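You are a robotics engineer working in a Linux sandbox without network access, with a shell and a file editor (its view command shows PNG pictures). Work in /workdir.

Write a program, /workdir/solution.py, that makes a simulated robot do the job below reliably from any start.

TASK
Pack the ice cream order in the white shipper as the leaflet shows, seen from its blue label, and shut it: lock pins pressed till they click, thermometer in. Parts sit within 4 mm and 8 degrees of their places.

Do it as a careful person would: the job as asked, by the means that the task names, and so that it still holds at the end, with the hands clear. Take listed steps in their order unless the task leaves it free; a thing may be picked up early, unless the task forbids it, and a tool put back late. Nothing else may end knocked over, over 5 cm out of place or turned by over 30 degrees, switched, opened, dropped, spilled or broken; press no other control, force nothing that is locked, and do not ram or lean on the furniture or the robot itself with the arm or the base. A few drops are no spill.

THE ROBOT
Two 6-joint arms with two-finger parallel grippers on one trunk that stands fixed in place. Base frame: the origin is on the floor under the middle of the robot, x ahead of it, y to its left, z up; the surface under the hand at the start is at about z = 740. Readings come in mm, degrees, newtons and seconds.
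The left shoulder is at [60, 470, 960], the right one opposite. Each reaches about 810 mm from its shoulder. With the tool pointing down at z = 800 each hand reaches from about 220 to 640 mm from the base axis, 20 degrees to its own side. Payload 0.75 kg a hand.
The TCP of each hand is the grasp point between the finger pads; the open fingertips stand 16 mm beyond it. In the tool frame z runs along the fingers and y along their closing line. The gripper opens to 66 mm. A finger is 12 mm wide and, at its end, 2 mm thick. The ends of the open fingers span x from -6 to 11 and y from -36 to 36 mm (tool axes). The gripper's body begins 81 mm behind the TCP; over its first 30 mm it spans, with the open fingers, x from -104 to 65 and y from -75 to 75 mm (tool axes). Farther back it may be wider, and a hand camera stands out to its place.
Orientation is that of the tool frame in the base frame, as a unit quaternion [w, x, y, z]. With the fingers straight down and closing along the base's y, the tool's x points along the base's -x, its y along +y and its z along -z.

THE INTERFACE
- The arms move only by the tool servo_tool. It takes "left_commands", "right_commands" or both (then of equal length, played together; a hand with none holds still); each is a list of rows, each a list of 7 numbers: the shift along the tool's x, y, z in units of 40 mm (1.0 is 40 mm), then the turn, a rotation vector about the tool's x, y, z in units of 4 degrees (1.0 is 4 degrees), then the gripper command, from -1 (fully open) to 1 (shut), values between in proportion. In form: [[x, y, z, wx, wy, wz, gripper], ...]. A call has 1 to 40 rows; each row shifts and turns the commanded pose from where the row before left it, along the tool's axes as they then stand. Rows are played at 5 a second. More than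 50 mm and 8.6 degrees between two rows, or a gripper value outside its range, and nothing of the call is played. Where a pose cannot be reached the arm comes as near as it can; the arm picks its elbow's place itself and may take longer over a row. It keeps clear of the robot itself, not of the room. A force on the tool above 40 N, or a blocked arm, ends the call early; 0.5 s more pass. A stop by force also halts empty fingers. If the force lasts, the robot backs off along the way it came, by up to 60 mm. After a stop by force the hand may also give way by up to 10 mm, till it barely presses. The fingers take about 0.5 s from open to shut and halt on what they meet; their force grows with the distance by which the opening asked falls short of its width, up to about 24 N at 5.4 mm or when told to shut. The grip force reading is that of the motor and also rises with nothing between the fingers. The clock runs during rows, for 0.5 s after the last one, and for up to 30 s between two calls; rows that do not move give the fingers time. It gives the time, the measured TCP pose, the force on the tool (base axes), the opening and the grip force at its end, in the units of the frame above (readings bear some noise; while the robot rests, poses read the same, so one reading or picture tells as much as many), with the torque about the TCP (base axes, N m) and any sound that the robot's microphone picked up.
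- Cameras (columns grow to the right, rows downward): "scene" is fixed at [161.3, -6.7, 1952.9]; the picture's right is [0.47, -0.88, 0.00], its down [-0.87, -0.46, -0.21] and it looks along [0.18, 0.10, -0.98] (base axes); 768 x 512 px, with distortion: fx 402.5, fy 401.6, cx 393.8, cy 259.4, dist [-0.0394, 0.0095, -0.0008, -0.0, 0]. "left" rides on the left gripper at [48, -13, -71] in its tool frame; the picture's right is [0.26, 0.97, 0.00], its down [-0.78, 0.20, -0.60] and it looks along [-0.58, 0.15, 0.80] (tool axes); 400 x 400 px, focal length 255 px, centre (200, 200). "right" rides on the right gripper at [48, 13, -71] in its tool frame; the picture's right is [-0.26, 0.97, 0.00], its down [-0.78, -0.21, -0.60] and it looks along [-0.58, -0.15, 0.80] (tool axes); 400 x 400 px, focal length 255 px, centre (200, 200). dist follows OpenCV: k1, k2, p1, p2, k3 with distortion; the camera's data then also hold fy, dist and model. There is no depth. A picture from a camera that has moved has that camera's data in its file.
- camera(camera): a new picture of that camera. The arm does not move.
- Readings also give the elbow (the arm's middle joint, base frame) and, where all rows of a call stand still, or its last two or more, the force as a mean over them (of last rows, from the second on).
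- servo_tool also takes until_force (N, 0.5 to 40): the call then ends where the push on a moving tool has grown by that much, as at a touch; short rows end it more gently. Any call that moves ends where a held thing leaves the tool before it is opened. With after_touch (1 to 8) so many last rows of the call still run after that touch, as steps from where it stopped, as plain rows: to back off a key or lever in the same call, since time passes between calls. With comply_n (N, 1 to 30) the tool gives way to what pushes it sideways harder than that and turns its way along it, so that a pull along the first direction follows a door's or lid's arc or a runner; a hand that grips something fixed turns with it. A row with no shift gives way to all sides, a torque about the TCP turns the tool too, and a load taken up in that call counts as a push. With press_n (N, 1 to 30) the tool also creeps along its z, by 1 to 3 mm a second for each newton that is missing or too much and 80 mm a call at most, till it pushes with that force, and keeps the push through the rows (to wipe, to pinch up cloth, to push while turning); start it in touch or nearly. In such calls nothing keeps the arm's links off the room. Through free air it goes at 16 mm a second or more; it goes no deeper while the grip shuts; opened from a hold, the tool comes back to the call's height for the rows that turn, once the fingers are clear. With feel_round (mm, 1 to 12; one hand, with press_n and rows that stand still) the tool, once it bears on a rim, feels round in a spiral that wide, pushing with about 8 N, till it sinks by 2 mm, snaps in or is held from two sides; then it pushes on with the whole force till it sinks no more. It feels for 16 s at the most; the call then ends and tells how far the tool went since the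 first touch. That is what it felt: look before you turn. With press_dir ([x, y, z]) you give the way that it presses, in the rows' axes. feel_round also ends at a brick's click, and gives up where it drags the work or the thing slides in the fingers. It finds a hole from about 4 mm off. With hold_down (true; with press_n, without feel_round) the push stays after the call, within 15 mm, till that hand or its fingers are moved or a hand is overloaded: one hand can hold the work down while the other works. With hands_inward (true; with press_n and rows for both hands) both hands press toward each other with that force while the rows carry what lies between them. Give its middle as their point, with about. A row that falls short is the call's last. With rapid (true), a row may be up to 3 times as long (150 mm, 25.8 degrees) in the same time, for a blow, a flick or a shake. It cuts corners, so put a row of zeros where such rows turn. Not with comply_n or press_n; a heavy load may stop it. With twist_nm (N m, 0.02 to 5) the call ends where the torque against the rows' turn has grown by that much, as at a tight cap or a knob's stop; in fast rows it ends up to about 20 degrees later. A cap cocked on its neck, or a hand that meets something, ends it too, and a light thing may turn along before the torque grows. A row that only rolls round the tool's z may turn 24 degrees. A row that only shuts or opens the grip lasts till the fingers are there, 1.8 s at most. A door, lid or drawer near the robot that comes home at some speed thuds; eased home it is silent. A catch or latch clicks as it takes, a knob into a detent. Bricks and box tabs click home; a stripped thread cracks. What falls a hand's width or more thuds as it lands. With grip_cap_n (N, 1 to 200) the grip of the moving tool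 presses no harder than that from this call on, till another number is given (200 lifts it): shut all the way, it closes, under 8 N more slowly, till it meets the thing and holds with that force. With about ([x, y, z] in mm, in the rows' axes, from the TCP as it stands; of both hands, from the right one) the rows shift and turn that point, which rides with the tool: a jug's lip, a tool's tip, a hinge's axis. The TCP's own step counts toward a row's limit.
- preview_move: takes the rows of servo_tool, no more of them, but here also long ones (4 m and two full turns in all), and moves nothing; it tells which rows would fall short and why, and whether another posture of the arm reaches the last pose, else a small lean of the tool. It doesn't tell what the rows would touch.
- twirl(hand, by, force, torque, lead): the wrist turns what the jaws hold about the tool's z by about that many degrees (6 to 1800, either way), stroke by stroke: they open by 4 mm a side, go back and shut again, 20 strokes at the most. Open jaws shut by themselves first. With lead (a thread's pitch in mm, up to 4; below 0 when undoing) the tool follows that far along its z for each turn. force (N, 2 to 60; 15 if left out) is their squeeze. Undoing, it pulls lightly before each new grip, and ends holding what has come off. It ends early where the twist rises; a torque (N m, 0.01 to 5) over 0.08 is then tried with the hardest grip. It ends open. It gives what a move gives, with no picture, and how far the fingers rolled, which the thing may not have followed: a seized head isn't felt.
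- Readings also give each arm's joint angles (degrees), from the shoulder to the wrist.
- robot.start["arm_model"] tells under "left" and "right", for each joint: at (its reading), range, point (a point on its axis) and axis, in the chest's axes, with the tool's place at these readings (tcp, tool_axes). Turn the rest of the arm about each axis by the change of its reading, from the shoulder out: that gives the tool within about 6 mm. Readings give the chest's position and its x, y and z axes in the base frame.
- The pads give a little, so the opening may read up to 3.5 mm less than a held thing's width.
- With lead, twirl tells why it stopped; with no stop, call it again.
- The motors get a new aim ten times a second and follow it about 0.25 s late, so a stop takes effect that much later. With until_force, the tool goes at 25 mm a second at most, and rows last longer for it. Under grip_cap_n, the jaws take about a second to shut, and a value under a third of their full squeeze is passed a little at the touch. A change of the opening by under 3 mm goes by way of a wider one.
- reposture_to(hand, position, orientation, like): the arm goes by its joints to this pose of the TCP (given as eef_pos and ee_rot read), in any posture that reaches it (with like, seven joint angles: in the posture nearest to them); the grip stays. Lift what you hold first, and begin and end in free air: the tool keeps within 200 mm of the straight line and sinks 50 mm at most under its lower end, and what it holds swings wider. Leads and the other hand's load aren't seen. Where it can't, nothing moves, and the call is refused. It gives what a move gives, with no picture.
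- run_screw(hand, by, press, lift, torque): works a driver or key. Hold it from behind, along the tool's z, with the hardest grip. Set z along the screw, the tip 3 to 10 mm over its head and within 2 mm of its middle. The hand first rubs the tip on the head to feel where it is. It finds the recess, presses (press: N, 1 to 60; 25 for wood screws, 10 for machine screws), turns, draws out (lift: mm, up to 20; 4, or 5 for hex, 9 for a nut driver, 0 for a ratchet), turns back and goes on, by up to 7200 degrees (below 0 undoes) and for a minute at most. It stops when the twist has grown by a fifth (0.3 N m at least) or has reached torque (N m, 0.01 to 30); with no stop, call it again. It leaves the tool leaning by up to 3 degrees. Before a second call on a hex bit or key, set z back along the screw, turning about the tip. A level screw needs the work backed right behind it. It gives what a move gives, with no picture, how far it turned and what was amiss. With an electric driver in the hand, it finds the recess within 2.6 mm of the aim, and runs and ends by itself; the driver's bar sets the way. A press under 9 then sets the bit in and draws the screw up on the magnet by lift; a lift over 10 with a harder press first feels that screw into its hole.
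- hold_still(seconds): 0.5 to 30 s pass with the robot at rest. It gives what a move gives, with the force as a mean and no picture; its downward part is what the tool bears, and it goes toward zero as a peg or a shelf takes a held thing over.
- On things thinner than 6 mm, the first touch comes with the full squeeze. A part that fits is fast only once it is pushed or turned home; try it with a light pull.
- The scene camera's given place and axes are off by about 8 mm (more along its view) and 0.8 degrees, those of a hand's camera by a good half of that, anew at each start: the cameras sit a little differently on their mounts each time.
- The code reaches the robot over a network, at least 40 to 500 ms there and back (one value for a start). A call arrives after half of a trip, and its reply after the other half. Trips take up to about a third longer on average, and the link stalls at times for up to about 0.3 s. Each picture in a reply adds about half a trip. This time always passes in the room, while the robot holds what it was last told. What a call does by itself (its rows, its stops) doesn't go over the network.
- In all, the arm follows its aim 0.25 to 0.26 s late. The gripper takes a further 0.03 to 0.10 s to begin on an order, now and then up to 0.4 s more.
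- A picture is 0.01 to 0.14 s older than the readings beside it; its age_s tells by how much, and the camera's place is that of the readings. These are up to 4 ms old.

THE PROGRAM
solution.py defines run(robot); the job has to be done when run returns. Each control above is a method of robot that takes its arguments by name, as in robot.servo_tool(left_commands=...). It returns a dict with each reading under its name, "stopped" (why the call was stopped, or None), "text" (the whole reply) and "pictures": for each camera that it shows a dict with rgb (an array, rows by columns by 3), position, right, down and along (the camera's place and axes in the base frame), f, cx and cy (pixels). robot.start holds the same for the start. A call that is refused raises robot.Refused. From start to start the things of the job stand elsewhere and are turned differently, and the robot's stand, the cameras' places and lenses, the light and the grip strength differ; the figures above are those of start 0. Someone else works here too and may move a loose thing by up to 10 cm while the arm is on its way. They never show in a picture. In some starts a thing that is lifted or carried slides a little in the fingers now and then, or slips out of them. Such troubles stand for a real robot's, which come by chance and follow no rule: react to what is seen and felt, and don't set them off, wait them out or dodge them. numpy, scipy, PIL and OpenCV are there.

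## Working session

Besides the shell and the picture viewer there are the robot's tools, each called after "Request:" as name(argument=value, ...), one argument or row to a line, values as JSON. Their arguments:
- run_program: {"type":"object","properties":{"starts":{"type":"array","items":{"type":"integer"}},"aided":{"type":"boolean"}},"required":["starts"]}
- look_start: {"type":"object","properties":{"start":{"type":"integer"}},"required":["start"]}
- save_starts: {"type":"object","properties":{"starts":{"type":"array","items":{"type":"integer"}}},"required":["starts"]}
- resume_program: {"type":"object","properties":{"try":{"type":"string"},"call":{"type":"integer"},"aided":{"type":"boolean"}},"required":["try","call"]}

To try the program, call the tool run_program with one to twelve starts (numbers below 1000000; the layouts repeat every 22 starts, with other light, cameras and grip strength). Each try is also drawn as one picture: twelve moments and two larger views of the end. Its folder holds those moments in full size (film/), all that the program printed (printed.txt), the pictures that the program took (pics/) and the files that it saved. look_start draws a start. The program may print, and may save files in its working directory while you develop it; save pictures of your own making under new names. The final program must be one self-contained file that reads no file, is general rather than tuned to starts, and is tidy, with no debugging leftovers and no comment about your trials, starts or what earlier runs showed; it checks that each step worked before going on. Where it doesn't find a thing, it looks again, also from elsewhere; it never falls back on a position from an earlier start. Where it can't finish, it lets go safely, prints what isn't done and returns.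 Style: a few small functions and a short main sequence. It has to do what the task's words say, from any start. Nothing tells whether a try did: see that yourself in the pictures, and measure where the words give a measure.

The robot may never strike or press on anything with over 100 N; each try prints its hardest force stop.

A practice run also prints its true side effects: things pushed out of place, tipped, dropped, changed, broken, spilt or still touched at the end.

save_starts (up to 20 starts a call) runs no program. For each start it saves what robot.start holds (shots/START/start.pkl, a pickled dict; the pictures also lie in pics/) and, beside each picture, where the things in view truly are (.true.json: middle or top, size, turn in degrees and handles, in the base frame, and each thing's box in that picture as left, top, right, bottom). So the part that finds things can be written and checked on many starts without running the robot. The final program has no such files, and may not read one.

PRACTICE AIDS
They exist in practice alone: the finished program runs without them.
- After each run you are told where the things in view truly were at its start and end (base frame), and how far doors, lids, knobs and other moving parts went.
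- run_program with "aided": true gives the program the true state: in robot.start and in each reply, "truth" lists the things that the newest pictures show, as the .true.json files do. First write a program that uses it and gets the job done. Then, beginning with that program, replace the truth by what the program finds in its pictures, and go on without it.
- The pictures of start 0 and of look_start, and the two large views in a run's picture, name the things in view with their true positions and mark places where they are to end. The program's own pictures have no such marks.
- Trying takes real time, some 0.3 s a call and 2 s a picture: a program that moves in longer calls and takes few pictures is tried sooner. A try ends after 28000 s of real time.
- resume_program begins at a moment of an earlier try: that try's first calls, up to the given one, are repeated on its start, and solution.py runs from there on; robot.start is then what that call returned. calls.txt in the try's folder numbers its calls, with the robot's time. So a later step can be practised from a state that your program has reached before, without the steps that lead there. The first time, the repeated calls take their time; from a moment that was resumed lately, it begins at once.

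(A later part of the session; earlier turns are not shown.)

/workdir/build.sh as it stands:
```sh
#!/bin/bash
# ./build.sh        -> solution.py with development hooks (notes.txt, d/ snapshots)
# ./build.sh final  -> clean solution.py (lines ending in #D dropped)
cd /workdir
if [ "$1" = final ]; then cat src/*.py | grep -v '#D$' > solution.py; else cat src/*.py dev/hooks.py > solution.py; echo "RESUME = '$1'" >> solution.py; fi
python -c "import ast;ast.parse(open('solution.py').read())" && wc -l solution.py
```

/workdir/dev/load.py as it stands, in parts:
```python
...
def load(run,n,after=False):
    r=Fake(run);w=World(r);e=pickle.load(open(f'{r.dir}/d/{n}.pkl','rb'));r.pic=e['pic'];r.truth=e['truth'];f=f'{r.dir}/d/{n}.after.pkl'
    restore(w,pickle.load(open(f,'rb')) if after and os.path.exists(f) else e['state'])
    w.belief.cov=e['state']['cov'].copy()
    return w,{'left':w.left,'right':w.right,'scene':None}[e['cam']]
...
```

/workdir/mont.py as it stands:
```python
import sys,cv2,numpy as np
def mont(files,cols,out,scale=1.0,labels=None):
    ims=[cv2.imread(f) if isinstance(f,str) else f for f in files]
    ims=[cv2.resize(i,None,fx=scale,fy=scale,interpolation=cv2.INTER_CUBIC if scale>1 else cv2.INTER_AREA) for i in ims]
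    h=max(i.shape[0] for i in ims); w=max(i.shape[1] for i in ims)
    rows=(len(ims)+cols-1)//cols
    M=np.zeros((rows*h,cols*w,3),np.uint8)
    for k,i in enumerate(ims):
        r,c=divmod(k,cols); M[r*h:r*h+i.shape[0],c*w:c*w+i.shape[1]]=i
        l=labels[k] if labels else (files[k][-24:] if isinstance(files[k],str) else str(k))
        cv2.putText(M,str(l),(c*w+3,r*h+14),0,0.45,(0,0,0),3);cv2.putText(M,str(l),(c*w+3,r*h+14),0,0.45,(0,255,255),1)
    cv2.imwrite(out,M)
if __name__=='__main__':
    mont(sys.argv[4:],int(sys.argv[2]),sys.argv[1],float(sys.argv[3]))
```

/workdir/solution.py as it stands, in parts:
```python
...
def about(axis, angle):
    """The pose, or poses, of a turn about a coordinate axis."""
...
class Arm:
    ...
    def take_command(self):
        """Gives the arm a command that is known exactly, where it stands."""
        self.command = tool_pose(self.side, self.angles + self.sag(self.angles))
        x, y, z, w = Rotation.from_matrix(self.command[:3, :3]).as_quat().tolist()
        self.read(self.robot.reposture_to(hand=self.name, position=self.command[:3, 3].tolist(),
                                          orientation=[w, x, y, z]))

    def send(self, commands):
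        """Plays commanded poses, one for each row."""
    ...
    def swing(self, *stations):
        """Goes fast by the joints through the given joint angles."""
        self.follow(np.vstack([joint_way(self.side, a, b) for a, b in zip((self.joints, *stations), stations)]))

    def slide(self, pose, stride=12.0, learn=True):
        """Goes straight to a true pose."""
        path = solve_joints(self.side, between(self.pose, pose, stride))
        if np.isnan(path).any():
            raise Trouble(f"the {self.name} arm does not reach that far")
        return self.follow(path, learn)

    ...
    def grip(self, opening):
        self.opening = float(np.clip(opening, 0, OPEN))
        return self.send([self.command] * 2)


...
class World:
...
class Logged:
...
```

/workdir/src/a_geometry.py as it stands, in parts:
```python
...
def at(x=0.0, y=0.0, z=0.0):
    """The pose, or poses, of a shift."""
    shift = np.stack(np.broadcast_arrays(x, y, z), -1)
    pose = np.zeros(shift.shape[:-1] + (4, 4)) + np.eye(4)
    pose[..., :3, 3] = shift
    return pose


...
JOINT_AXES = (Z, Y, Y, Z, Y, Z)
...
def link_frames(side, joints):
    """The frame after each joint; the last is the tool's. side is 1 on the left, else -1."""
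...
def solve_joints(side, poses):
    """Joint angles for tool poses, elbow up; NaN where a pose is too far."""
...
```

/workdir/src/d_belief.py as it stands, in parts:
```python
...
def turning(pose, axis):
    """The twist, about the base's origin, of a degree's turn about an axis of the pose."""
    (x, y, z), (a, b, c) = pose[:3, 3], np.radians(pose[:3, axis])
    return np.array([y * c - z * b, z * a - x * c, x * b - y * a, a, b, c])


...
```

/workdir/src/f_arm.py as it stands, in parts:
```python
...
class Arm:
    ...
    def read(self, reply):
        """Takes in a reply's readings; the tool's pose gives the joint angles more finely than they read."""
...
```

```bash
cd /workdir && cat src/j_plan.py src/k_skills.py src/z_main.py dev/hooks.py dev/load.py dev/lay.py dev/n.sh dev/v.py dev/held.py
```

```text
# ---------------------------------------------------------------- choosing grasps and places

HOP = 4.0


def effort(arm, kind, choices, poses, lift):
    """Tool poses for each pose, spin and grasp, and the strain of holding and lifting there."""
    tools = poses[..., None, None, :, :] @ about(Z, kind.spins)[:, None] @ [grasp.pose for grasp in choices]
    low, high = (strain(arm, solve_joints(arm.side, at(z=height) @ tools)) for height in (0, lift))
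    lean = np.degrees(np.arccos(np.clip(-tools[..., Z, Z], -1, 1)))
    return tools, (low + high) / 2 + np.where(lean < 56, np.square(lean / 35), np.inf) + [
        grasp.cost / 2 for grasp in choices]


def options(arm, kind, choices, pose, lift, terrain, opening):
    """The cost of each spin and grasp for holding a thing at a pose, with the hand's room counted in."""
    tools, costs = effort(arm, kind, choices, pose, lift)
    usable = np.isfinite(costs)
    fingers, palm = carry(tools[usable], finger_points(opening)), carry(tools[usable], PALM_POINTS)
    for points, margin, gap, cost in ((fingers, 1, -3, np.inf), (fingers, 1, 1, 6), (fingers, 4, 1, 1.5),
                                      (fingers, 9, 1, 0.7), (palm, 16, 4, np.inf), (palm, 22, 14, 1)):
        costs[usable] += np.where(terrain.gap(points, margin) < gap, cost, 0)
    return costs


def taking(arm, thing, pose, terrain):
    choices = thing.kind.grasps
    return options(arm, thing.kind, choices, pose, 30, terrain, choices[0].opening)


def leaving(arm, choices, place, terrain):
    return options(arm, place.kind, choices, place.pose, place.depth + 12, terrain, choices[0].width + 6)


def outline(shape):
    """Points that must stay over everything when the shape rests or slides on the table."""
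    points = shape.points[::3].copy()
    points[:, Z] = np.maximum(points[:, Z] - 8, 0.5)
    return points


def free_places(world, thing, terrain, arms):
    """Places to set a thing aside, those first that the arms reach best."""
    kind = thing.kind
    places = [Place(kind, world.rack, socket, thing.shape.solids[0].corners[:, Z].max()) for socket in kind.sockets]
    places = [place for place in places if terrain.gap(carry(place.pose, [thing.shape.bulk]), 9) > 0]
    spots = grid(*(np.arange(low + 30, high - 30, 15) for low, high in zip(*world.room)))
    spots = spots[np.argsort(sum(np.square(norm(spots - SHOULDER[:2] * [1, arm.side], axis=1) - 430) for arm in arms))]
    heights = terrain.height(spots)
    level = (heights < TABLE + 10) & (terrain.height(spots, 22) < heights + 2)
    turns = about(Z, yaws_for(kind, kind.stances[0], 30)) @ kind.stances[0] if kind is not PIN else []
    for (x, y), height in zip(spots[level], heights[level]):
        for pose in at(x, y, height) @ np.reshape(turns, (-1, 4, 4)):
            points = carry(pose, thing.shape.points[::3])
            inside = (points[:, :2] > world.room[0]).all() and (points[:, :2] < world.room[1]).all()
            if inside and terrain.height(points, 12).max() < height + 2 < terrain.height(points).min() + 4:
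                places.append(Place(kind, None, pose, 0))
        if len(places) > 80:
            break
    return places


def plan(world, thing, place):
    """The arm, the grasp and the target of the next move: to the place or, if need be, to one between."""
    terrain, kind = world.terrain(thing), thing.kind
    starts = {arm: taking(arm, thing, thing.pose, terrain) for arm in world.arms}
    ends = {arm: leaving(arm, kind.grasps, place, terrain).min(0) for arm in world.arms}
    moves = [(starts[arm] + ends[arm], arm, place) for arm in world.arms]
    giver, taker = (min(world.arms, key=lambda arm: costs[arm].min()) for costs in (starts, ends))
    if min(move[0].min() for move in moves) > starts[giver].min() + ends[taker].min() + HOP:
        for stage in free_places(world, thing, terrain, (giver, taker)):
            onward = (taking(taker, thing, stage.pose, terrain) + ends[taker]).min() + HOP
            moves.append((starts[giver] + leaving(giver, kind.grasps, stage, terrain).min(0) + onward, giver, stage))
    costs, arm, target = min(moves, key=lambda move: move[0].min())
    note("plan", thing.name, arm.name, costs.min(), "direct" if target is place else to_step(target.pose))  #D
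    return arm, cheapest_grasp(thing, costs), target


def cheapest_grasp(thing, costs):
    if not np.isfinite(costs.min()):
        raise Trouble(f"the {thing.name} cannot be grasped as it lies")
    spin, index = np.unravel_index(costs.argmin(), costs.shape)
    grasp = thing.kind.grasps[index]
    return Grasp(about(Z, thing.kind.spins[spin]) @ grasp.pose, grasp.width, grasp.opening, 0)


# ---------------------------------------------------------------- picking up and putting down

def stand_off(arm, pose):
    return raised(arm, pose @ at(z=-30), 35)


def lose(thing, why):
    thing.put(thing.pose)
    thing.found = False
    raise Trouble(f"the {thing.name} {why}")


def confirm(world, arm, thing):
    """Looks at a thing, which has to be where it is believed to be."""
    if world.look(arm).matches.get(thing) is False:
        thing.loosen(8, 3, 0 if thing is world.shipper else 3)
        if not world.look(arm).matches.get(thing):
            lose(thing, "has moved")


def check_hold(arm):
    """Makes sure that the fingers still hold the thing, and allows that it has slid in them."""
    thing = arm.held
    if not -3.9 < arm.width - arm.grasp.width < 3 or arm.width < 0.6:
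        arm.held = None
        lose(thing, "is not in the hand")
    thing.doubt([1.5, 0.4, 1.5, 1.5, 3, 1], arm.pose @ at(*FINGERTIP) @ at(z=-4))


def pick(world, arm, thing, grasp):
    arm.opening = OPEN
    travel(world, arm, stand_off(arm, thing.pose @ grasp.pose))
    thing.loosen(2, 1)
    confirm(world, arm, thing)
    arm.opening = grasp.opening
    arm.slide(raised(arm, thing.pose @ grasp.pose, 28))
    thing.loosen(1, 0.5)
    confirm(world, arm, thing)
    arm.settle(thing.pose @ grasp.pose, 1.2, 8)
    note("at grasp", to_step(inv(thing.pose @ grasp.pose) @ arm.pose), arm.joints)  #D
    arm.grip(grasp.width + 8)
    arm.grip(0)
    note("gripped", arm.width)  #D
    tip = grasp.pose @ at(*FINGERTIP)
    slip = to_step(inv(thing.pose @ tip) @ arm.pose @ at(*FINGERTIP)) * [1, 0, 1, 1, 1, 0]
    thing.put(arm.pose @ at(*FINGERTIP) @ inv(tip @ to_pose(slip)), arm)
    arm.held, arm.grasp, thing.home = thing, grasp, None
    check_hold(arm)


def watch(world, arm, point):
    """Has an idle arm look at a point from the side."""
    sight = unit(point - arm.camera.pose[:3, 3])
    aside = norm(sight - arm.pose[:3, :3] @ unit(FOCUS - arm.camera.local[:3, 3]))
    if aside < 0.2 and -0.75 < sight[Z] < -0.4 and norm(point - arm.camera.pose[:3, 3]) < 400:
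        return world.look(arm)
    return look_at(world, arm, point, 290, lambda sights, _: 14 * abs(sights[:, Z] + 0.6))


def wiggle(arm, pose, centre, size):
    """Bears down toward a pose while circling and twisting about it."""
    beat = np.arange(1, 29) * np.pi / 3.5
    swell = size * np.minimum(beat / 12, 1)
    poses = (at(*centre) @ at(swell * np.cos(beat), swell * np.sin(beat))
             @ about(Z, 0.4 * swell * np.sin(0.6 * beat)) @ at(*-centre) @ pose)
    path = solve_joints(arm.side, poses)
    arm.follow(path[np.isfinite(path).all(1)], learn=False)


def lower(arm, goal):
    """Lets the held thing down to a pose step by step, and works it in where it catches."""
    thing, catches, lead = arm.held, 0, np.zeros(2)
    while catches < 4:
        height = (thing.pose - goal)[Z, 3]
        aim = max(height - 16, 5) if height > 9 else -1.5 - catches
        arm.slide(at(*lead, aim) @ goal @ inv(thing.local), 5, learn=False)
        *astray, left = (thing.pose - goal)[:3, 3]
        lead = np.clip(lead - 0.6 * np.array(astray), -3, 3)
        note("lower", to_step(inv(goal) @ thing.pose))  #D
        if left < 2:
            return True
        if left > (height + aim) / 2:
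            catches += 1
            wiggle(arm, at(*lead, left - 5 - 2 * catches) @ goal @ inv(thing.local), thing.middle, 1 + catches)
            note("wiggled", to_step(inv(goal) @ thing.pose))  #D
    return False


def release(world, arm, host=None):
    """Opens a little, draws the hand clear and looks how the thing has come to rest."""
    thing = arm.held
    thing.put(thing.pose, host)
    thing.loosen(2, 2, 1)
    arm.grip(arm.grasp.width + 7)
    arm.held = None
    arm.slide(raised(arm, arm.pose, 26), 6)
    arm.slide(stand_off(arm, arm.pose), 20)
    arm.grip(OPEN)
    if host:
        host.loosen(2, 1)
    world.look(arm.other)
    confirm(world, arm, thing)


def measure(world, arm, place):
    """Looks how the held thing stands to a place."""
    check_hold(arm)
    if place.host:
        place.host.loosen(2, 1)
        watch(world, arm.other, arm.held.pose[:3, 3])
        confirm(world, arm, place.host)
    else:
        world.look(arm)


def put(world, arm, place):
    """Carries the held thing to a place, lines it up by sight and sets it in."""
    thing = arm.held
    hold = Grasp(inv(thing.local), arm.grasp.width, arm.grasp.opening, 0)
    costs = leaving(arm, [hold, arm.grasp], place, world.terrain()).min(1)
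    spin = about(Z, thing.kind.spins[costs.argmin()])

    def over(height):
        return raised(arm, place.pose @ spin @ inv(thing.local), place.depth + height)

    def entered():
        for way in thing.kind.entry:
            arm.slide(place.pose @ spin @ way @ inv(thing.local), 3, learn=way[Z, 3] > place.depth)
            note("entry", to_step(inv(place.pose @ spin @ way) @ thing.pose))  #D
        measure(world, arm, place)
        note("entered", to_step(inv(place.pose @ spin) @ thing.pose))  #D
        return abs(to_step(inv(place.pose @ spin) @ thing.pose)[4]) < 1.6

    travel(world, arm, over(20))
    for _ in range(5):
        measure(world, arm, place)
        arm.slide(over(12))
        measure(world, arm, place)
        arm.settle(over(5), 1.0)
        note("over", to_step(inv(place.pose @ spin) @ thing.pose), "in hand", to_step(thing.local @ arm.grasp.pose))  #D
        if (not thing.kind.entry or place not in world.seats or entered()) and lower(arm, place.pose @ spin):
            return release(world, arm, place.host)
        arm.slide(over(20), 6)
    raise Trouble(f"the {thing.name} does not go in")


def sits(thing, place):
    distance, angle = place.misfit(thing.pose)
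    note("misfit", thing.name, distance, angle)  #D
    return distance < 3.3 and angle < 6


def bring(world, thing, place):
    """Gets a thing to a place, and makes good what goes wrong on the way."""
    for _ in range(3):
        checkpoint(world, thing.name)  #D
        arm, grasp, target = plan(world, thing, place)
        pick(world, arm, thing, grasp)
        put(world, arm, target)
        if sits(thing, place):
            return
    raise Trouble(f"the {thing.name} could not be brought to its place")


def pack(world):
    if world.room is None:
        survey(world)
    for seat in world.seats:
        if all(thing.home is not seat for thing in world.things):
            spare = [thing for thing in world.things if thing.kind is seat.kind and not thing.home]
            thing = max(spare, key=lambda thing: thing.middle[Y])
            bring(world, thing, seat)
            thing.home = seat
            verdict(world, thing, seat)  #D


def run(robot):
    robot = Logged(robot)  #D
    world = World(robot)
    resume(robot, world)  #D
    try:
        pack(world)
    except Trouble as trouble:
        print(trouble)
        note("TROUBLE", trouble)  #D
    finish(world)  #D


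# ---- development hooks
import pickle, time, os, traceback
np.set_printoptions(precision=2, suppress=True, linewidth=190)
MOVES = []
_LOG = {"t": 0, "calls": 0, "pic": 0, "t0": time.time(), "file": None}


def note(*a):
    a = [round(float(v), 2) if isinstance(v, (float, np.floating)) else v for v in a]
    print(f"[{_LOG['calls']} {_LOG['t']:.0f}s]", *a, file=_LOG["file"], flush=True)


def _bodies(w): return w.things + [w.scene, w.left.camera, w.right.camera, w.left, w.right]


def snapshot(w):
    B = _bodies(w); ix = lambda b: None if b is None else B.index(b)
    return dict(mean=w.belief.mean.copy(), cov=w.belief.cov.copy(), room=w.room,
                things=[(t.base, ix(t.parent), t.found, t.home and w.seats.index(t.home)) for t in w.things], scene=w.scene.base,
                arms=[dict(bias=a.bias.copy(), friction=a.friction.copy(), command=a.command, opening=a.opening, angles=a.angles, width=a.width,
                           held=ix(a.held), grasp=a.grasp and vars(a.grasp)) for a in w.arms])


def restore(w, s):
    B = _bodies(w); w.belief.mean, w.belief.cov, w.room, w.scene.base = s["mean"].copy(), s["cov"].copy(), s["room"], s["scene"]
    for t, (base, p, f, h) in zip(w.things, s["things"]):
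        t.base, t.parent, t.found = base, None if p is None else B[p], f
        t.home = None if h is None else w.seats[h]
    for a, d in zip(w.arms, s["arms"]):
        vars(a).update(d); a.held = None if d["held"] is None else B[d["held"]]; a.grasp = d["grasp"] and Grasp(**d["grasp"])


class Logged:
    def __init__(s, robot):
        s.robot, s.start, s.Refused, s.world, s.truth = robot, robot.start, robot.Refused, None, robot.start.get("truth")
        os.makedirs("d", exist_ok=True); _LOG["file"] = open("notes.txt", "w")
        if RESUME: s.start = pickle.load(open(f"/workdir/runs/{RESUME.split(':')[0]}/d/start.pkl", "rb"))
        pickle.dump(dict(s.start), open("d/start.pkl", "wb"))

    def __getattr__(s, name):
        def call(**kw):
            _LOG["calls"] += 1
            r = getattr(s.robot, name)(**kw); _LOG["t"] = r.get("time", _LOG["t"]); s.truth = r.get("truth") or s.truth
            if name == "camera":
                _LOG["pic"] = _LOG["calls"]
                pickle.dump(dict(cam=kw["camera"], pic=r["pictures"][kw["camera"]], state=snapshot(s.world), truth=s.truth), open(f"d/{_LOG['calls']}.pkl", "wb"))
            elif name != "preview_move":
                odd = {k: v for k, v in r.items() if not k.startswith(("left_", "right_", "chest", "left j", "right j")) and k not in ("text", "time", "pictures", "truth") and v is not None}
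                if odd: note("REPLY", name, odd)
            return r
        return call


def tag(w, t): return t.name[:2] + t.name.split()[-1][:2] * (" " in t.name) + str(w.things.index(t))


def seen(w, view):
    note("look", "L" if view.camera is w.left.camera else "R" if view.camera is w.right.camera else "S",
         " ".join(f"{tag(w, t)}:{s * 100:.0f}{'!' * (not view.matches[t])}" for t, s in getattr(view, "shares", []) if s is not None))
    s = snapshot(w); s["cov"] = s["cov"][:1, :1]
    pickle.dump(s, open(f"d/{_LOG['pic']}.after.pkl", "wb")); view.number = _LOG["pic"]


def checkpoint(w, what):
    note("CHECKPOINT", what); pickle.dump(snapshot(w), open(f"d/cp{_LOG['calls']}.pkl", "wb"))


def keep_views(w, views): pickle.dump([(getattr(v, "number", None), v.pose) for v in views], open("d/views.pkl", "wb")); checkpoint(w, "views")


def report(w):
    for t in w.things:
        c = [q for q in w.robot.truth or [] if all(k in q["name"] for k in t.name.split())]
        if c and t.found:
            q = min(c, key=lambda q: norm(q["centre"] - t.middle))
            note("truth", tag(w, t), t.middle - q["centre"], (to_step(t.pose)[5] - q["yaw"] + 90) % 180 - 90)


def finish(w):
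    pickle.dump(MOVES, open("d/moves.pkl", "wb")); note("END real", round(time.time() - _LOG["t0"]), "cpu", round(time.process_time()))


def resume(robot, w):
    robot.world = w
    if RESUME:
        run, n = RESUME.split(":"); restore(w, pickle.load(open(f"/workdir/runs/{run}/d/cp{n}.pkl", "rb"))); _LOG["calls"] = int(n)


def verdict(w, t, seat):
    T = w.robot.truth or []; S = [q for q in T if "insulated" in q["name"]]; c = [q for q in T if all(k in q["name"] for k in t.name.split())]
    if S and c:
        P = at(*S[0]["centre"][:2], 740) @ about(Z, S[0]["yaw"]); m = carry(P @ inv(w.shipper.pose) @ seat.pose, t.shape.middle); q = min(c, key=lambda q: norm(q["centre"] - m))
        note("VERDICT", t.name, P[:3, :3].T @ (q["centre"] - m), "tilt", q["tilt"])
    else: note("VERDICT", t.name)
import glob,sys,pickle,time,json,os
sys.path.insert(0,'/workdir')
from mont import mont
for _f in sorted(glob.glob('/workdir/src/*.py')): exec(compile(open(_f).read(),_f,'exec'))
np.set_printoptions(precision=2,suppress=True,linewidth=170)
def draw(view,items,s=2,screens=()):
    im=cv2.resize(np.clip(view.image[:,:,::-1],0,255).astype(np.uint8),None,fx=s,fy=s,interpolation=cv2.INTER_CUBIC)
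    c,_=cv2.findContours(cv2.resize(view.clear.astype(np.uint8),None,fx=s,fy=s),cv2.RETR_LIST,cv2.CHAIN_APPROX_NONE);cv2.drawContours(im,c,-1,(0,255,255),1)
    for k,(shape,pose,*col) in enumerate(items):
        m=Marks(view,shape,pose,[(a[0],a[1]) for j,a in enumerate(items) if j!=k],2000)
        for u in view.project(carry(pose,m.points[:m.count])): cv2.circle(im,tuple(np.round(((u+.5)*s-.5)*16).astype(int)),12,col[0] if col else (0,0,255),-1,cv2.LINE_AA,4)
    return im
exec(open('/workdir/dev/hooks.py').read())
class Fake:
    def __init__(s,run):
        s.dir=glob.glob(f'/workdir/runs/{run}')[0];s.start=pickle.load(open(s.dir+'/d/start.pkl','rb'));s.truth=s.start.get('truth')
    def camera(s,camera): return {'pictures':{camera:s.pic}}
def seen(w,view): print(" ".join(f"{tag(w, t)}:{s * 100:.0f}" for t, s in getattr(view, "shares", []) if s is not None))
def load(run,n,after=False):
    r=Fake(run);w=World(r);e=pickle.load(open(f'{r.dir}/d/{n}.pkl','rb'));r.pic=e['pic'];r.truth=e['truth'];f=f'{r.dir}/d/{n}.after.pkl'
    restore(w,pickle.load(open(f,'rb')) if after and os.path.exists(f) else e['state'])
    w.belief.cov=e['state']['cov'].copy()
    return w,{'left':w.left,'right':w.right,'scene':None}[e['cam']]
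def loadcp(run,n):
    r=Fake(run);w=World(r);restore(w,pickle.load(open(f'{r.dir}/d/cp{n}.pkl','rb')));return w
def numbers(run): return sorted(int(os.path.basename(f)[:-4]) for f in glob.glob(f'/workdir/runs/{run}/d/[0-9]*.pkl') if 'after' not in f)
import json,sys
for s in range(22):
    T=json.load(open(f'shots/{s}/pics/000_scene.true.json'))['things']
    if s==0: print(T[0])
    def g(n): return [t for t in T if n in t['name']]
    def f(t,y=True): return '(%d,%d%s)'%(t['centre'][0],t['centre'][1],',%d°'%t['yaw'] if y else '')
    print(s,'S',*[f(t) for t in g('insulated')],'L',*[f(t) for t in g(' lid')],'long',*[f(t,0) for t in g('long')],'br',f(g('brick')[0]),'th',*['(%d,%d,%d)'%tuple(t['centre']) for t in g('therm')],'cups',*[f(t,0) for t in g('cup')],'pin',*[f(t,0) for t in g('pin')])
#!/bin/bash
# n.sh RUN [pattern to drop] [tail lines]
grep -Ev "offset|furniture|fingers|colour|${2:-look|lower|at grasp|CHECK|entry|gripped|candid|misfit}" /workdir/runs/$1*/notes.txt | sed 's/  */ /g; s/\[ /[/g' | cut -c1-160 | tail -n ${3:-100}
# usage: v.py RUN "n n n" [cols] [scale]   overlays after the fit -> tmp/a.png (RUN:n picks another run; nb = before fit; nr = raw; n@thing,halfpx[,x,y,z] = zoom)
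exec(open('/workdir/dev/load.py').read())
os.system('rm -f /workdir/tmp/a.png')
run=sys.argv[1];ns=sys.argv[2].split() if sys.argv[2]!='all' else [str(n) for n in numbers(run)];ims=[];labels=[]
for n in ns:
    if ':' in n: run,n=n.split(':')
    n,_,z=n.partition('@');k=min(numbers(run),key=lambda m:abs(m-int(n.rstrip('br'))+.1));labels.append(str(k))
    w,arm=load(run,k,n[-1]!='b');v=w.picture(arm);s=6 if z else 2;im=draw(v,w.parts() if n[-1]!='r' else [],s)
    if z:
        i,*p=z.split(',');t=w.things[int(i)];h=int(p[0]);c=v.project(carry(t.pose,[list(map(float,p[1:])) or t.shape.middle]))[0]
        im=cv2.resize(cv2.getRectSubPix(im,(2*h*s,)*2,tuple((c+.5)*s)),(800,800))
    ims.append(im[::-1,::-1].copy() if arm else im if z else cv2.resize(im,(1200,800))[:,200:1000].copy())
mont(ims,int(sys.argv[3]) if len(sys.argv)>3 else 4,'/workdir/tmp/a.png',float(sys.argv[4])/2 if len(sys.argv)>4 else .5,labels)
# belief minus truth of the held thing, relative to the shipper, per picture
exec(open('/workdir/dev/load.py').read())
for run in sys.argv[1:]:
  r=Fake(run);w=World(r)
  for n in numbers(run):
    f=f'{r.dir}/d/{n}.after.pkl'
    if not os.path.exists(f): continue
    restore(w,pickle.load(open(f,'rb')));t=w.left.held or w.right.held
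    if t:
        e=pickle.load(open(f'{r.dir}/d/{n}.pkl','rb'));T=e['truth'];S=[q for q in T if 'insul' in q['name']][0];c=[q for q in T if all(k in q["name"] for k in t.name.split())]
        if c and e['cam']=='left':
            q=min(c,key=lambda q:norm(q['centre']-t.middle));R=w.shipper.pose[:3,:3].T
            print(n,tag(w,t),'bel',R@(t.middle-w.shipper.middle),'err',R@(t.middle-w.shipper.middle-q['centre']+S['centre']),'play',w.belief.mean[w.left.play])
```

```bash
cd /workdir && python dev/lay.py | cut -c1-260; ls runs
```

```text
{'name': 'insulated shipper', 'centre': [557.0, 171.0, 788.0], 'size': [376.0, 234.0, 97.0], 'yaw': -91.0, 'tilt': 0, 'foot_top_z': [740.0, 837.0], 'box': [350, 139, 472, 256]}
0 S (557,171,-91°) L (493,574,-90°) long (356,190) br (549,-90,0°) th (359,322,778) cups (334,-208) (498,-360) (298,-307) (406,-78) (328,-93) (392,-347) pin
1 S (669,174,0°) L (477,559,172°) long (406,240) br (599,-40,0°) th (331,297,760) cups (373,-178) (462,-146) (561,-291) (469,-40) (391,-40) (472,-315) pin
2 S (559,189,-88°) L (478,560,166°) long (356,190) br (549,-90,0°) th (359,322,778) cups (341,-165) (361,-381) (341,-240) (419,-90) (643,-340) (419,-165) pin
3 S (636,161,-1°) L (469,544,9°) long (356,190) br (549,-90,0°) th (359,322,778) cups (341,-165) (419,-240) (501,-333) (458,-14) (341,-90) (419,-165) pin
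4 S (700,170,172°) L (506,587,0°) long (406,240) br (599,-40,0°) th (551,331,769) cups (391,-115) (625,-317) (490,-321) (355,-295) (391,-40) (472,-170) pin
5 S (590,214,-92°) L (509,544,0°) long (406,240) br (599,-40,0°) th (306,399,769) cups (391,-115) (469,-190) (381,-314) (571,-293) (391,-40) (469,-115) pin
6 S (617,314,-93°) L (522,674,-4°) long (406,340) br (599,60,0°) th (468,479,769) cups (486,-196) (469,-90) (391,-90) (469,60) (391,60) (469,-15) pin
7 S (528,278,-93°) L (475,617,1°) long (356,290) br (549,10,0°) th (359,422,778) cups (323,-249) (340,-110) (629,-271) (419,10) (341,10) (425,-110) pin
8 S (597,223,-86°) L (530,592,-10°) long (406,240) br (599,-40,0°) th (409,372,778) cups (319,-172) (428,-280) (718,-259) (469,-40) (391,-40) (424,-140) pin
9 S (570,188,-88°) L (477,564,-2°) long (356,190) br (549,-90,0°) th (359,322,778) cups (341,-165) (419,-240) (305,-351) (419,-90) (341,-90) (419,-165) pin
10 S (547,162,-89°) L (460,495,-2°) long (356,190) br (567,-86,0°) th (359,322,778) cups (501,-349) (437,-236) (327,-361) (437,-86) (359,-85) (437,-161) pin
11 S (600,205,-90°) L (539,587,8°) long (406,240) br (599,-40,0°) th (423,392,760) cups (391,-115) (613,-301) (351,-306) (469,-40) (391,-40) (523,-321) pin
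12 S (590,318,-93°) L (522,734,-4°) long (406,340) br (599,60,0°) th (497,587,769) cups (391,-15) (469,-90) (391,-90) (564,-222) (391,60) (469,-15) pin
13 S (535,262,-93°) L (477,649,7°) long (356,290) br (549,10,0°) th (359,422,778) cups (277,-203) (596,-259) (455,-214) (419,10) (341,10) (424,-103) pin
14 S (610,225,-93°) L (475,631,89°) long (406,240) br (597,-31,1°) th (331,343,759) cups (317,-155) (469,-338) (361,-301) (684,-318) (389,-35) (469,-109) pin
15 S (697,211,2°) L (529,620,-3°) long (406,240) br (599,-40,0°) th (410,412,759) cups (391,-115) (424,-308) (588,-269) (469,-40) (391,-40) (469,-115) pin
16 S (531,62,-94°) L (498,476,-83°) long (356,90) br (549,-190,0°) th (259,119,769) cups (341,-265) (428,-452) (520,-427) (419,-190) (341,-190) (322,-463) pin
17 S (531,264,-87°) L (474,662,-90°) long (356,290) br (549,10,0°) th (299,508,769) cups (341,-65) (419,-140) (320,-263) (419,10) (341,10) (548,-277) pin
18 S (607,238,-95°) L (540,587,179°) long (406,240) br (599,-40,0°) th (409,372,778) cups (391,-115) (413,-202) (614,-302) (469,-40) (391,-40) (320,-240) pin
19 S (585,207,-92°) L (512,571,-179°) long (406,240) br (599,-40,0°) th (327,361,768) cups (381,-133) (469,-190) (346,-276) (469,-40) (391,-40) (465,-331) pin
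20 S (679,175,-8°) L (527,635,161°) long (406,240) br (599,-40,0°) th (313,299,759) cups (515,-302) (396,-336) (317,-225) (469,-40) (601,-317) (389,-94) pin
21 S (531,170,-90°) L (477,580,-144°) long (356,190) br (557,-85,-1°) th (359,322,778) cups (586,-332) (326,-344) (347,-232) (492,-368) (349,-82) (426,-158) pin (277,37)
003_start0
004_start9
005_start10
005_start7
006_start13
007_start13
008_start15
008_start17
008_start8
009_start1
010_start1
011_start1
012_start12
012_start14
012_start16
012_start19
012_start2
012_start20
012_start21
012_start4
013_start17
013_start7
014_start7
015_start7
```

View /workdir/start0/pics/000_scene.png

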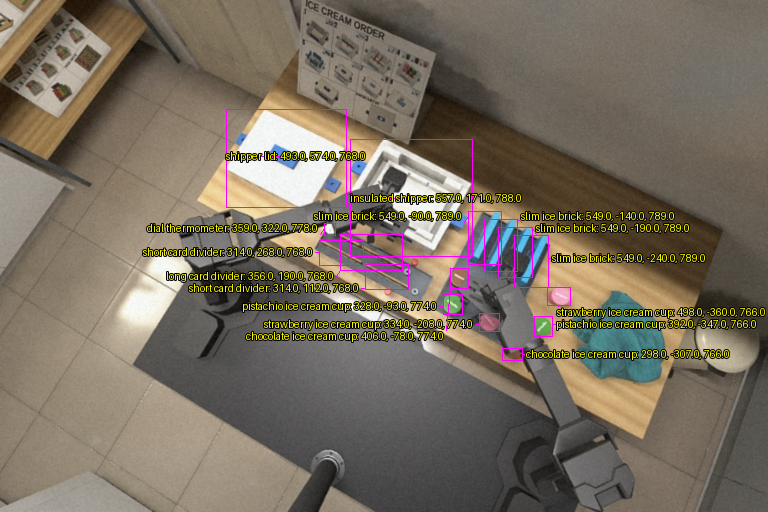

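```bash
cd /workdir && cat > dev/k.py <<'EOF'
exec(open('/workdir/dev/load.py').read())
for run in ['008_start8','008_start15','008_start17']:
    L=pickle.load(open(f'runs/{run}/log.pkl','rb'))
    rows=[]
    for e in L:
        if e.get('kind')!='move': continue
        h=e['h'];side=1 if h=='left' else -1;r=e['r']
        C=at(*e['p']);C[:3,:3]=e['R']
        qc=solve_joints(side,C)
        w,x,y,z=r[h+'_ee_rot'];P=at(*r[h+'_eef_pos']);P[:3,:3]=Rotation.from_quat([x,y,z,w]).as_matrix()
        q=solve_joints(side,P)
        fr=link_frames(side,q)
        tw=np.array([turning(f,a)*(-side if a==Z else 1) for f,a in zip(fr,JOINT_AXES)])*180/np.pi
        F=np.array(r[h+'_contact_force']);M=np.array(r[h+'_wrist_torque'])+np.cross(P[:3,3]/1000,F)
        tau=tw[:,:3]@F/1000+tw[:,3:]@M
        rows.append(np.r_[qc-q,tau,F])
    rows=np.array(rows);rows=rows[np.isfinite(rows).all(1)]
    print(run,len(rows))
    for j in range(6):
        A=np.c_[rows[:,6+j],np.ones(len(rows))];c=np.linalg.lstsq(A,rows[:,j],rcond=None)[0]
        print(j,c,'Nm/rad',-57.3/c[0],'res',np.std(A@c-rows[:,j]),'range',np.ptp(rows[:,j]))
EOF
python dev/k.py; dev/n.sh 015 "look|CHECK|candid" 70
```

```text
008_start8 72
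0 [-0.01  0.08] Nm/rad 4414.517458902052 res 0.28907421376074116 range 1.471025112707805
1 [ 0.34 -0.35] Nm/rad -169.6266212885855 res 0.7205277563578311 range 2.5171443566941534
2 [-0.2  -0.19] Nm/rad 289.5833695300523 res 0.34690701515683686 range 2.582623101375649
3 [-0.16 -0.54] Nm/rad 347.5016150434215 res 0.5827915426807158 range 2.689050844243627
4 [ 0.02 -0.07] Nm/rad -3180.3701628135564 res 0.32401350908755705 range 1.3961454821548358
5 [-5.11  0.23] Nm/rad 11.22027717284707 res 0.5785661853620132 range 3.024561318360545
008_start15 72
0 [-0.07  0.02] Nm/rad 808.391256091618 res 0.2529380205894725 range 1.6967627680880675
1 [ 0.49 -0.55] Nm/rad -117.4620547118757 res 0.8702353257491281 range 2.7448492665139383
2 [-0.17  0.05] Nm/rad 330.1433223541239 res 0.3508693806685481 range 2.1962481858586997
3 [-0.5  -0.51] Nm/rad 114.24465447645956 res 0.5596799932014316 range 2.823104941990797
4 [ 0.02 -0.14] Nm/rad -3094.7890782847026 res 0.32248162778862755 range 1.59627612185227
5 [-1.36  0.23] Nm/rad 42.189422795746985 res 0.45460627459911024 range 2.9999162908643964
008_start17 72
0 [0.03 0.14] Nm/rad -1728.6569738214432 res 0.35908594779426595 range 1.6991273017735349
1 [ 0.31 -0.34] Nm/rad -184.60511037312494 res 0.8677127387863538 range 2.9945258917662656
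2 [-0.14 -0.16] Nm/rad 423.7046258529239 res 0.5717910504777215 range 3.8443852129706144
3 [-1.02 -0.51] Nm/rad 56.20674722103502 res 0.5740526952891907 range 2.8932905607523587
4 [ 0.03 -0.03] Nm/rad -2032.0422692891236 res 0.3829050929930308 range 2.509074345859247
5 [-5.55  0.44] Nm/rad 10.328647063605471 res 0.6533124865218213 range 3.4007520504428292
[617 1266s] lower [0.18 -0.5 70.87 -0.03 -0.27 0.02]
[618 1268s] lower [0.19 -0.23 57.05 -0.06 -0.24 -0.15]
[619 1270s] lower [-0.08 0.9 42.54 -0.01 -0.16 0.05]
[620 1272s] lower [-0.21 -0.12 28.03 0. -0.04 0.04]
[621 1274s] lower [5.4 -0.22 25.86 -0.13 -1.29 0.01]
[622 1280s] wiggled [0.28 2.24 21.13 0.1 -0.2 0.29]
[623 1282s] lower [-0.89 2. 8.72 0.15 -0.41 0.09]
[624 1284s] lower [-0.92 1.86 0.52 0.24 -0.29 0.08]
[630 1291s] misfit ice brick 2.2 0.32
[630 1291s] VERDICT ice brick [1.51 -3.28 0. ] tilt 0
[630 1291s] plan lid left 0.27 direct
[635 1299s] at grasp [0.65 -0.36 -0.05 -0.01 -0.06 -0.09] [-18.83 32.8 94.85 0.01 52.28 -18.07]
[637 1302s] gripped 43.7
[646 1316s] over [0.03 0.69 19.21 -0. -0.05 -0.05] in hand [-0.09 -0.08 1.15 -0.15 0.15 0.17]
[647 1318s] lower [-0.34 0.24 3.5 -0.06 0.07 0.21]
[648 1319s] lower [0.5 1.08 0.11 0.29 -0.14 0.2 ]
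[654 1326s] misfit lid 0.41 0.05
[654 1326s] VERDICT lid [0. 0. 0.] tilt 0
[654 1326s] plan lock pin left 1.18 direct
[660 1340s] at grasp [-0.36 -0.65 -0.72 0.14 -0.16 0.26] [50.18 28.55 104.05 -3.54 35.8 13.37]
[662 1343s] gripped 18.1
[673 1362s] over [0.39 0.03 31.15 0.12 -0.13 0.11] in hand [-0.25 -0.07 -0.19 -0.49 -0.1 0.02]
[674 1364s] lower [0.4 -1.04 13.62 -0.25 0.03 -0.03]
[675 1365s] lower [1.98 -1.55 8.17 -0.08 -0.44 -0.39]
[676 1367s] lower [2.39 -1.74 7.68 -0.02 -1. -0.45]
[677 1374s] wiggled [1.96 -1.32 6.52 -0.27 -0.51 -0.12]
[678 1376s] lower [2.04 -1.22 6.39 -0.05 -0.97 -0.33]
[679 1382s] wiggled [2.13 -1.3 5.1 -0.41 -0.59 0.32]
[680 1384s] lower [2.1 -1.27 5.04 -0.21 -1.27 -0.3 ]
[681 1391s] wiggled [1.59 -1.34 2.64 -0.21 -0.29 0.4 ]
[682 1392s] lower [1.57 -1.34 2.67 -0.07 -0.84 -0.18]
[683 1399s] REPLY servo_tool {'heard': 'snap'}
[683 1399s] wiggled [2.36 -1.3 -1.04 -0.62 -0.46 0.8 ]
[684 1402s] REPLY servo_tool {'heard': 'pop'}
[693 1411s] over [0.39 0.02 29.35 0.1 -0.02 -0.02] in hand [0.42 -0.01 -0.59 -0.22 -2.76 -0.11]
[694 1413s] lower [0.99 -1.02 13.78 -0.09 -0.06 0.02]
[695 1414s] lower [1.02 -1.48 9.82 -0. -0.45 -0.11]
[696 1421s] wiggled [1.23 -1.73 8.51 -0.06 -0.17 0.39]
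[697 1423s] lower [1.42 -1.31 7.77 -0.2 -0.6 0.24]
[698 1430s] wiggled [0.71 -1.75 4.09 -0.19 -0.25 0.3 ]
[699 1431s] lower [0.64 -1.63 2.89 -0.07 -0.73 -0.03]
[700 1438s] REPLY servo_tool {'heard': 'snap'}
[700 1438s] wiggled [0.88 -1.88 -0.75 -0.31 -0.25 0.73]
[701 1440s] lower [0.92 -1.84 -0.71 -0.17 -0.73 0.06]
[707 1446s] misfit lock pin 1.88 0.71
[707 1446s] VERDICT lock pin [-0.76 -0.2 -0.5 ] tilt 1
[707 1446s] plan lock pin left 0.33 direct
[714 1461s] at grasp [-0.58 0.54 -0.75 0.02 -0.14 -0.12] [64.53 34.64 93.36 0.08 49.7 -1.04]
[716 1463s] gripped 18.1
[728 1489s] over [0.57 0.78 29.58 0.05 -0.05 0.15] in hand [-0.82 0.08 2.32 -1.08 0.31 0. ]
[729 1491s] lower [-0.24 0.16 13.85 -0.01 0.11 -0.01]
[730 1492s] lower [0.33 0.4 9.18 -0.14 0.17 -0.04]
[731 1494s] lower [0.16 0.24 8.12 0.08 0.02 -0.07]
[732 1500s] wiggled [-0.06 0.12 5.88 0.33 -0.2 0.24]
[733 1502s] lower [0.08 0.17 3.31 0.18 0.03 -0.41]
[734 1509s] wiggled [-0.11 0.42 -1.34 0.5 -0.39 0.38]
[735 1510s] lower [0.11 0.5 -1.09 0.09 0.02 0. ]
[741 1517s] misfit lock pin 1.56 0.24
[741 1517s] VERDICT lock pin [0.76 0.2 1.5 ] tilt 1
[741 1517s] plan thermometer left 0.01 direct
[747 1528s] at grasp [-0.76 -0.27 -1.98 0.04 -0.56 -0.06] [7.8 11.56 128.32 2.65 39.9 5.99]
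[749 1530s] gripped 36.3
[757 1542s] over [0.4 -0.34 51.27 0.13 -0.07 -0.19] in hand [-0.85 -0.14 2.72 -1.21 0.74 0.23]
[758 1544s] lower [-0.06 0.1 34.99 0.01 0.09 0.18]
[759 1546s] lower [0.26 -0.11 18.75 0.08 -0.02 0.16]
[760 1548s] lower [-0.31 -0.83 4.03 -0.02 -0.02 0.09]
[761 1549s] lower [-0.41 -0.19 0.34 0.01 0.02 0.07]
[767 1556s] misfit thermometer 0.61 0.28
[767 1556s] VERDICT thermometer [-0.48 1.1 -0.06] tilt 0
[767 1556s] END real 1134 cpu 68
```

```bash
cd /workdir && cat > dev/e6.py <<'EOF'

def run(robot):
    robot = Logged(robot); world = World(robot); robot.world = world
    arm = world.left; arm.take_command(); arm.grip(0); LOG = []
    for (x, y, lean) in ((560, 560, 10), (380, 660, 0), (590, 680, 30)):
        P = at(x, y, 776) @ about(Y, 180 - lean) @ at(z=-16)
        arm.swing(solve_joints(1, at(z=70) @ P)); arm.slide(P)
        C = arm.command
        for d in [(0,0,-5),(0,0,-15),(0,0,-25),(0,0,-35),(0,0,-45),(0,5,-45),(0,10,-45),(0,-5,-45),(0,-10,-45),(6,0,-45),(-6,0,-45),(-12,0,-45),(0,0,-25),(0,0,-5)]:
            try: r = arm.send([at(*d) @ C] * 5)
            except Trouble as t: print(t); break
            LOG.append((solve_joints(1, arm.command), arm.angles, r['left_contact_force'], r['left_wrist_torque']))
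        arm.slide(at(z=70) @ P)
    pickle.dump(LOG, open('log.pkl', 'wb'))
EOF
./build.sh; cat dev/e6.py >> solution.py
```

```text
1650 solution.py
```

Request:
run_program(
  starts=[7,29],
  aided=true,
)

```text
start 7: the program ran to its end; ended at 67 s after 38 calls; force stops 2, the hardest at 40 N; side effects: none; picture: runs/016_start7/film.png
truly, at the start (base frame, mm): insulated shipper middle [528.0, 278.0, 788.0], turned -93.0 degrees; shipper lid middle [475.0, 617.0, 768.0], turned 1.0 degrees; slim ice brick middle [549.0, 10.0, 789.0], turned 0.0 degrees; slim ice brick middle [549.0, -40.0, 789.0], turned 0.0 degrees; slim ice brick middle [549.0, -90.0, 789.0], turned 0.0 degrees; slim ice brick middle [549.0, -140.0, 789.0], turned 0.0 degrees; strawberry ice cream cup middle [323.0, -249.0, 766.0], turned -180.0 degrees; strawberry ice cream cup middle [340.0, -110.0, 774.0], turned -3.0 degrees; chocolate ice cream cup middle [629.0, -271.0, 766.0], turned -143.0 degrees; chocolate ice cream cup middle [419.0, 10.0, 774.0], turned -90.0 degrees; pistachio ice cream cup middle [341.0, 10.0, 774.0], turned -40.0 degrees; pistachio ice cream cup middle [425.0, -110.0, 774.0], turned 97.0 degrees; long card divider middle [356.0, 290.0, 768.0], turned -90.0 degrees; short card divider middle [314.0, 368.0, 768.0], turned -90.0 degrees; short card divider middle [314.0, 212.0, 768.0], turned -90.0 degrees; dial thermometer middle [359.0, 422.0, 778.0], turned -90.0 degrees
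truly, at the end (base frame, mm): insulated shipper middle [528.0, 278.0, 788.0], turned -93.0 degrees; shipper lid middle [507.0, 627.0, 768.0], turned 1.0 degrees; slim ice brick middle [549.0, 10.0, 789.0], turned 0.0 degrees; slim ice brick middle [549.0, -40.0, 789.0], turned 0.0 degrees; slim ice brick middle [549.0, -90.0, 789.0], turned 0.0 degrees; slim ice brick middle [549.0, -140.0, 789.0], turned 0.0 degrees; strawberry ice cream cup middle [323.0, -249.0, 766.0], turned -180.0 degrees; strawberry ice cream cup middle [340.0, -110.0, 774.0], turned -3.0 degrees; chocolate ice cream cup middle [629.0, -271.0, 766.0], turned -143.0 degrees; chocolate ice cream cup middle [419.0, 10.0, 774.0], turned -90.0 degrees; pistachio ice cream cup middle [341.0, 10.0, 774.0], turned -40.0 degrees; pistachio ice cream cup middle [425.0, -110.0, 774.0], turned 97.0 degrees; long card divider middle [356.0, 290.0, 768.0], turned -90.0 degrees; short card divider middle [314.0, 368.0, 768.0], turned -90.0 degrees; short card divider middle [314.0, 212.0, 768.0], turned -90.0 degrees; dial thermometer middle [359.0, 422.0, 778.0], turned -90.0 degrees
the left arm stopped early: stopped in row 3 (left hand): the force on the tool passed its limit at 40 N (the readings are from after the stop); the commanded pose is now the measured one
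the left arm stopped early: stopped in row 2 (left hand): the force on the tool passed its limit at 40 N (the readings are from after the stop); the commanded pose is now the measured one

start 29: the program ran to its end; ended at 75 s after 37 calls; force stops 2, the hardest at 40 N; side effects: none; picture: runs/016_start29/film.png
truly, at the start (base frame, mm): insulated shipper middle [528.0, 278.0, 788.0], turned -93.0 degrees; shipper lid middle [475.0, 617.0, 768.0], turned 1.0 degrees; slim ice brick middle [549.0, 10.0, 789.0], turned 0.0 degrees; slim ice brick middle [549.0, -40.0, 789.0], turned 0.0 degrees; slim ice brick middle [549.0, -90.0, 789.0], turned 0.0 degrees; slim ice brick middle [549.0, -140.0, 789.0], turned 0.0 degrees; strawberry ice cream cup middle [323.0, -249.0, 766.0], turned -180.0 degrees; strawberry ice cream cup middle [340.0, -110.0, 774.0], turned -3.0 degrees; chocolate ice cream cup middle [629.0, -271.0, 766.0], turned -143.0 degrees; chocolate ice cream cup middle [419.0, 10.0, 774.0], turned -90.0 degrees; pistachio ice cream cup middle [341.0, 10.0, 774.0], turned -40.0 degrees; pistachio ice cream cup middle [425.0, -110.0, 774.0], turned 97.0 degrees; long card divider middle [356.0, 290.0, 768.0], turned -90.0 degrees; short card divider middle [314.0, 368.0, 768.0], turned -90.0 degrees; short card divider middle [314.0, 212.0, 768.0], turned -90.0 degrees; dial thermometer middle [359.0, 422.0, 778.0], turned -90.0 degrees
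truly, at the end (base frame, mm): insulated shipper middle [528.0, 278.0, 788.0], turned -93.0 degrees; shipper lid middle [507.0, 626.0, 768.0], turned 2.0 degrees; slim ice brick middle [549.0, 10.0, 789.0], turned 0.0 degrees; slim ice brick middle [549.0, -40.0, 789.0], turned 0.0 degrees; slim ice brick middle [549.0, -90.0, 789.0], turned 0.0 degrees; slim ice brick middle [549.0, -140.0, 789.0], turned 0.0 degrees; strawberry ice cream cup middle [323.0, -249.0, 766.0], turned -180.0 degrees; strawberry ice cream cup middle [340.0, -110.0, 774.0], turned -3.0 degrees; chocolate ice cream cup middle [629.0, -271.0, 766.0], turned -143.0 degrees; chocolate ice cream cup middle [419.0, 10.0, 774.0], turned -90.0 degrees; pistachio ice cream cup middle [341.0, 10.0, 774.0], turned -40.0 degrees; pistachio ice cream cup middle [425.0, -110.0, 774.0], turned 97.0 degrees; long card divider middle [356.0, 290.0, 768.0], turned -90.0 degrees; short card divider middle [314.0, 368.0, 768.0], turned -90.0 degrees; short card divider middle [314.0, 212.0, 768.0], turned -90.0 degrees; dial thermometer middle [359.0, 422.0, 778.0], turned -90.0 degrees
the left arm stopped early: stopped in row 3 (left hand): the force on the tool passed its limit at 40 N (the readings are from after the stop); the commanded pose is now the measured one
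the left arm stopped early: stopped in row 2 (left hand): the force on the tool passed its limit at 40 N (the readings are from after the stop); the commanded pose is now the measured one
```

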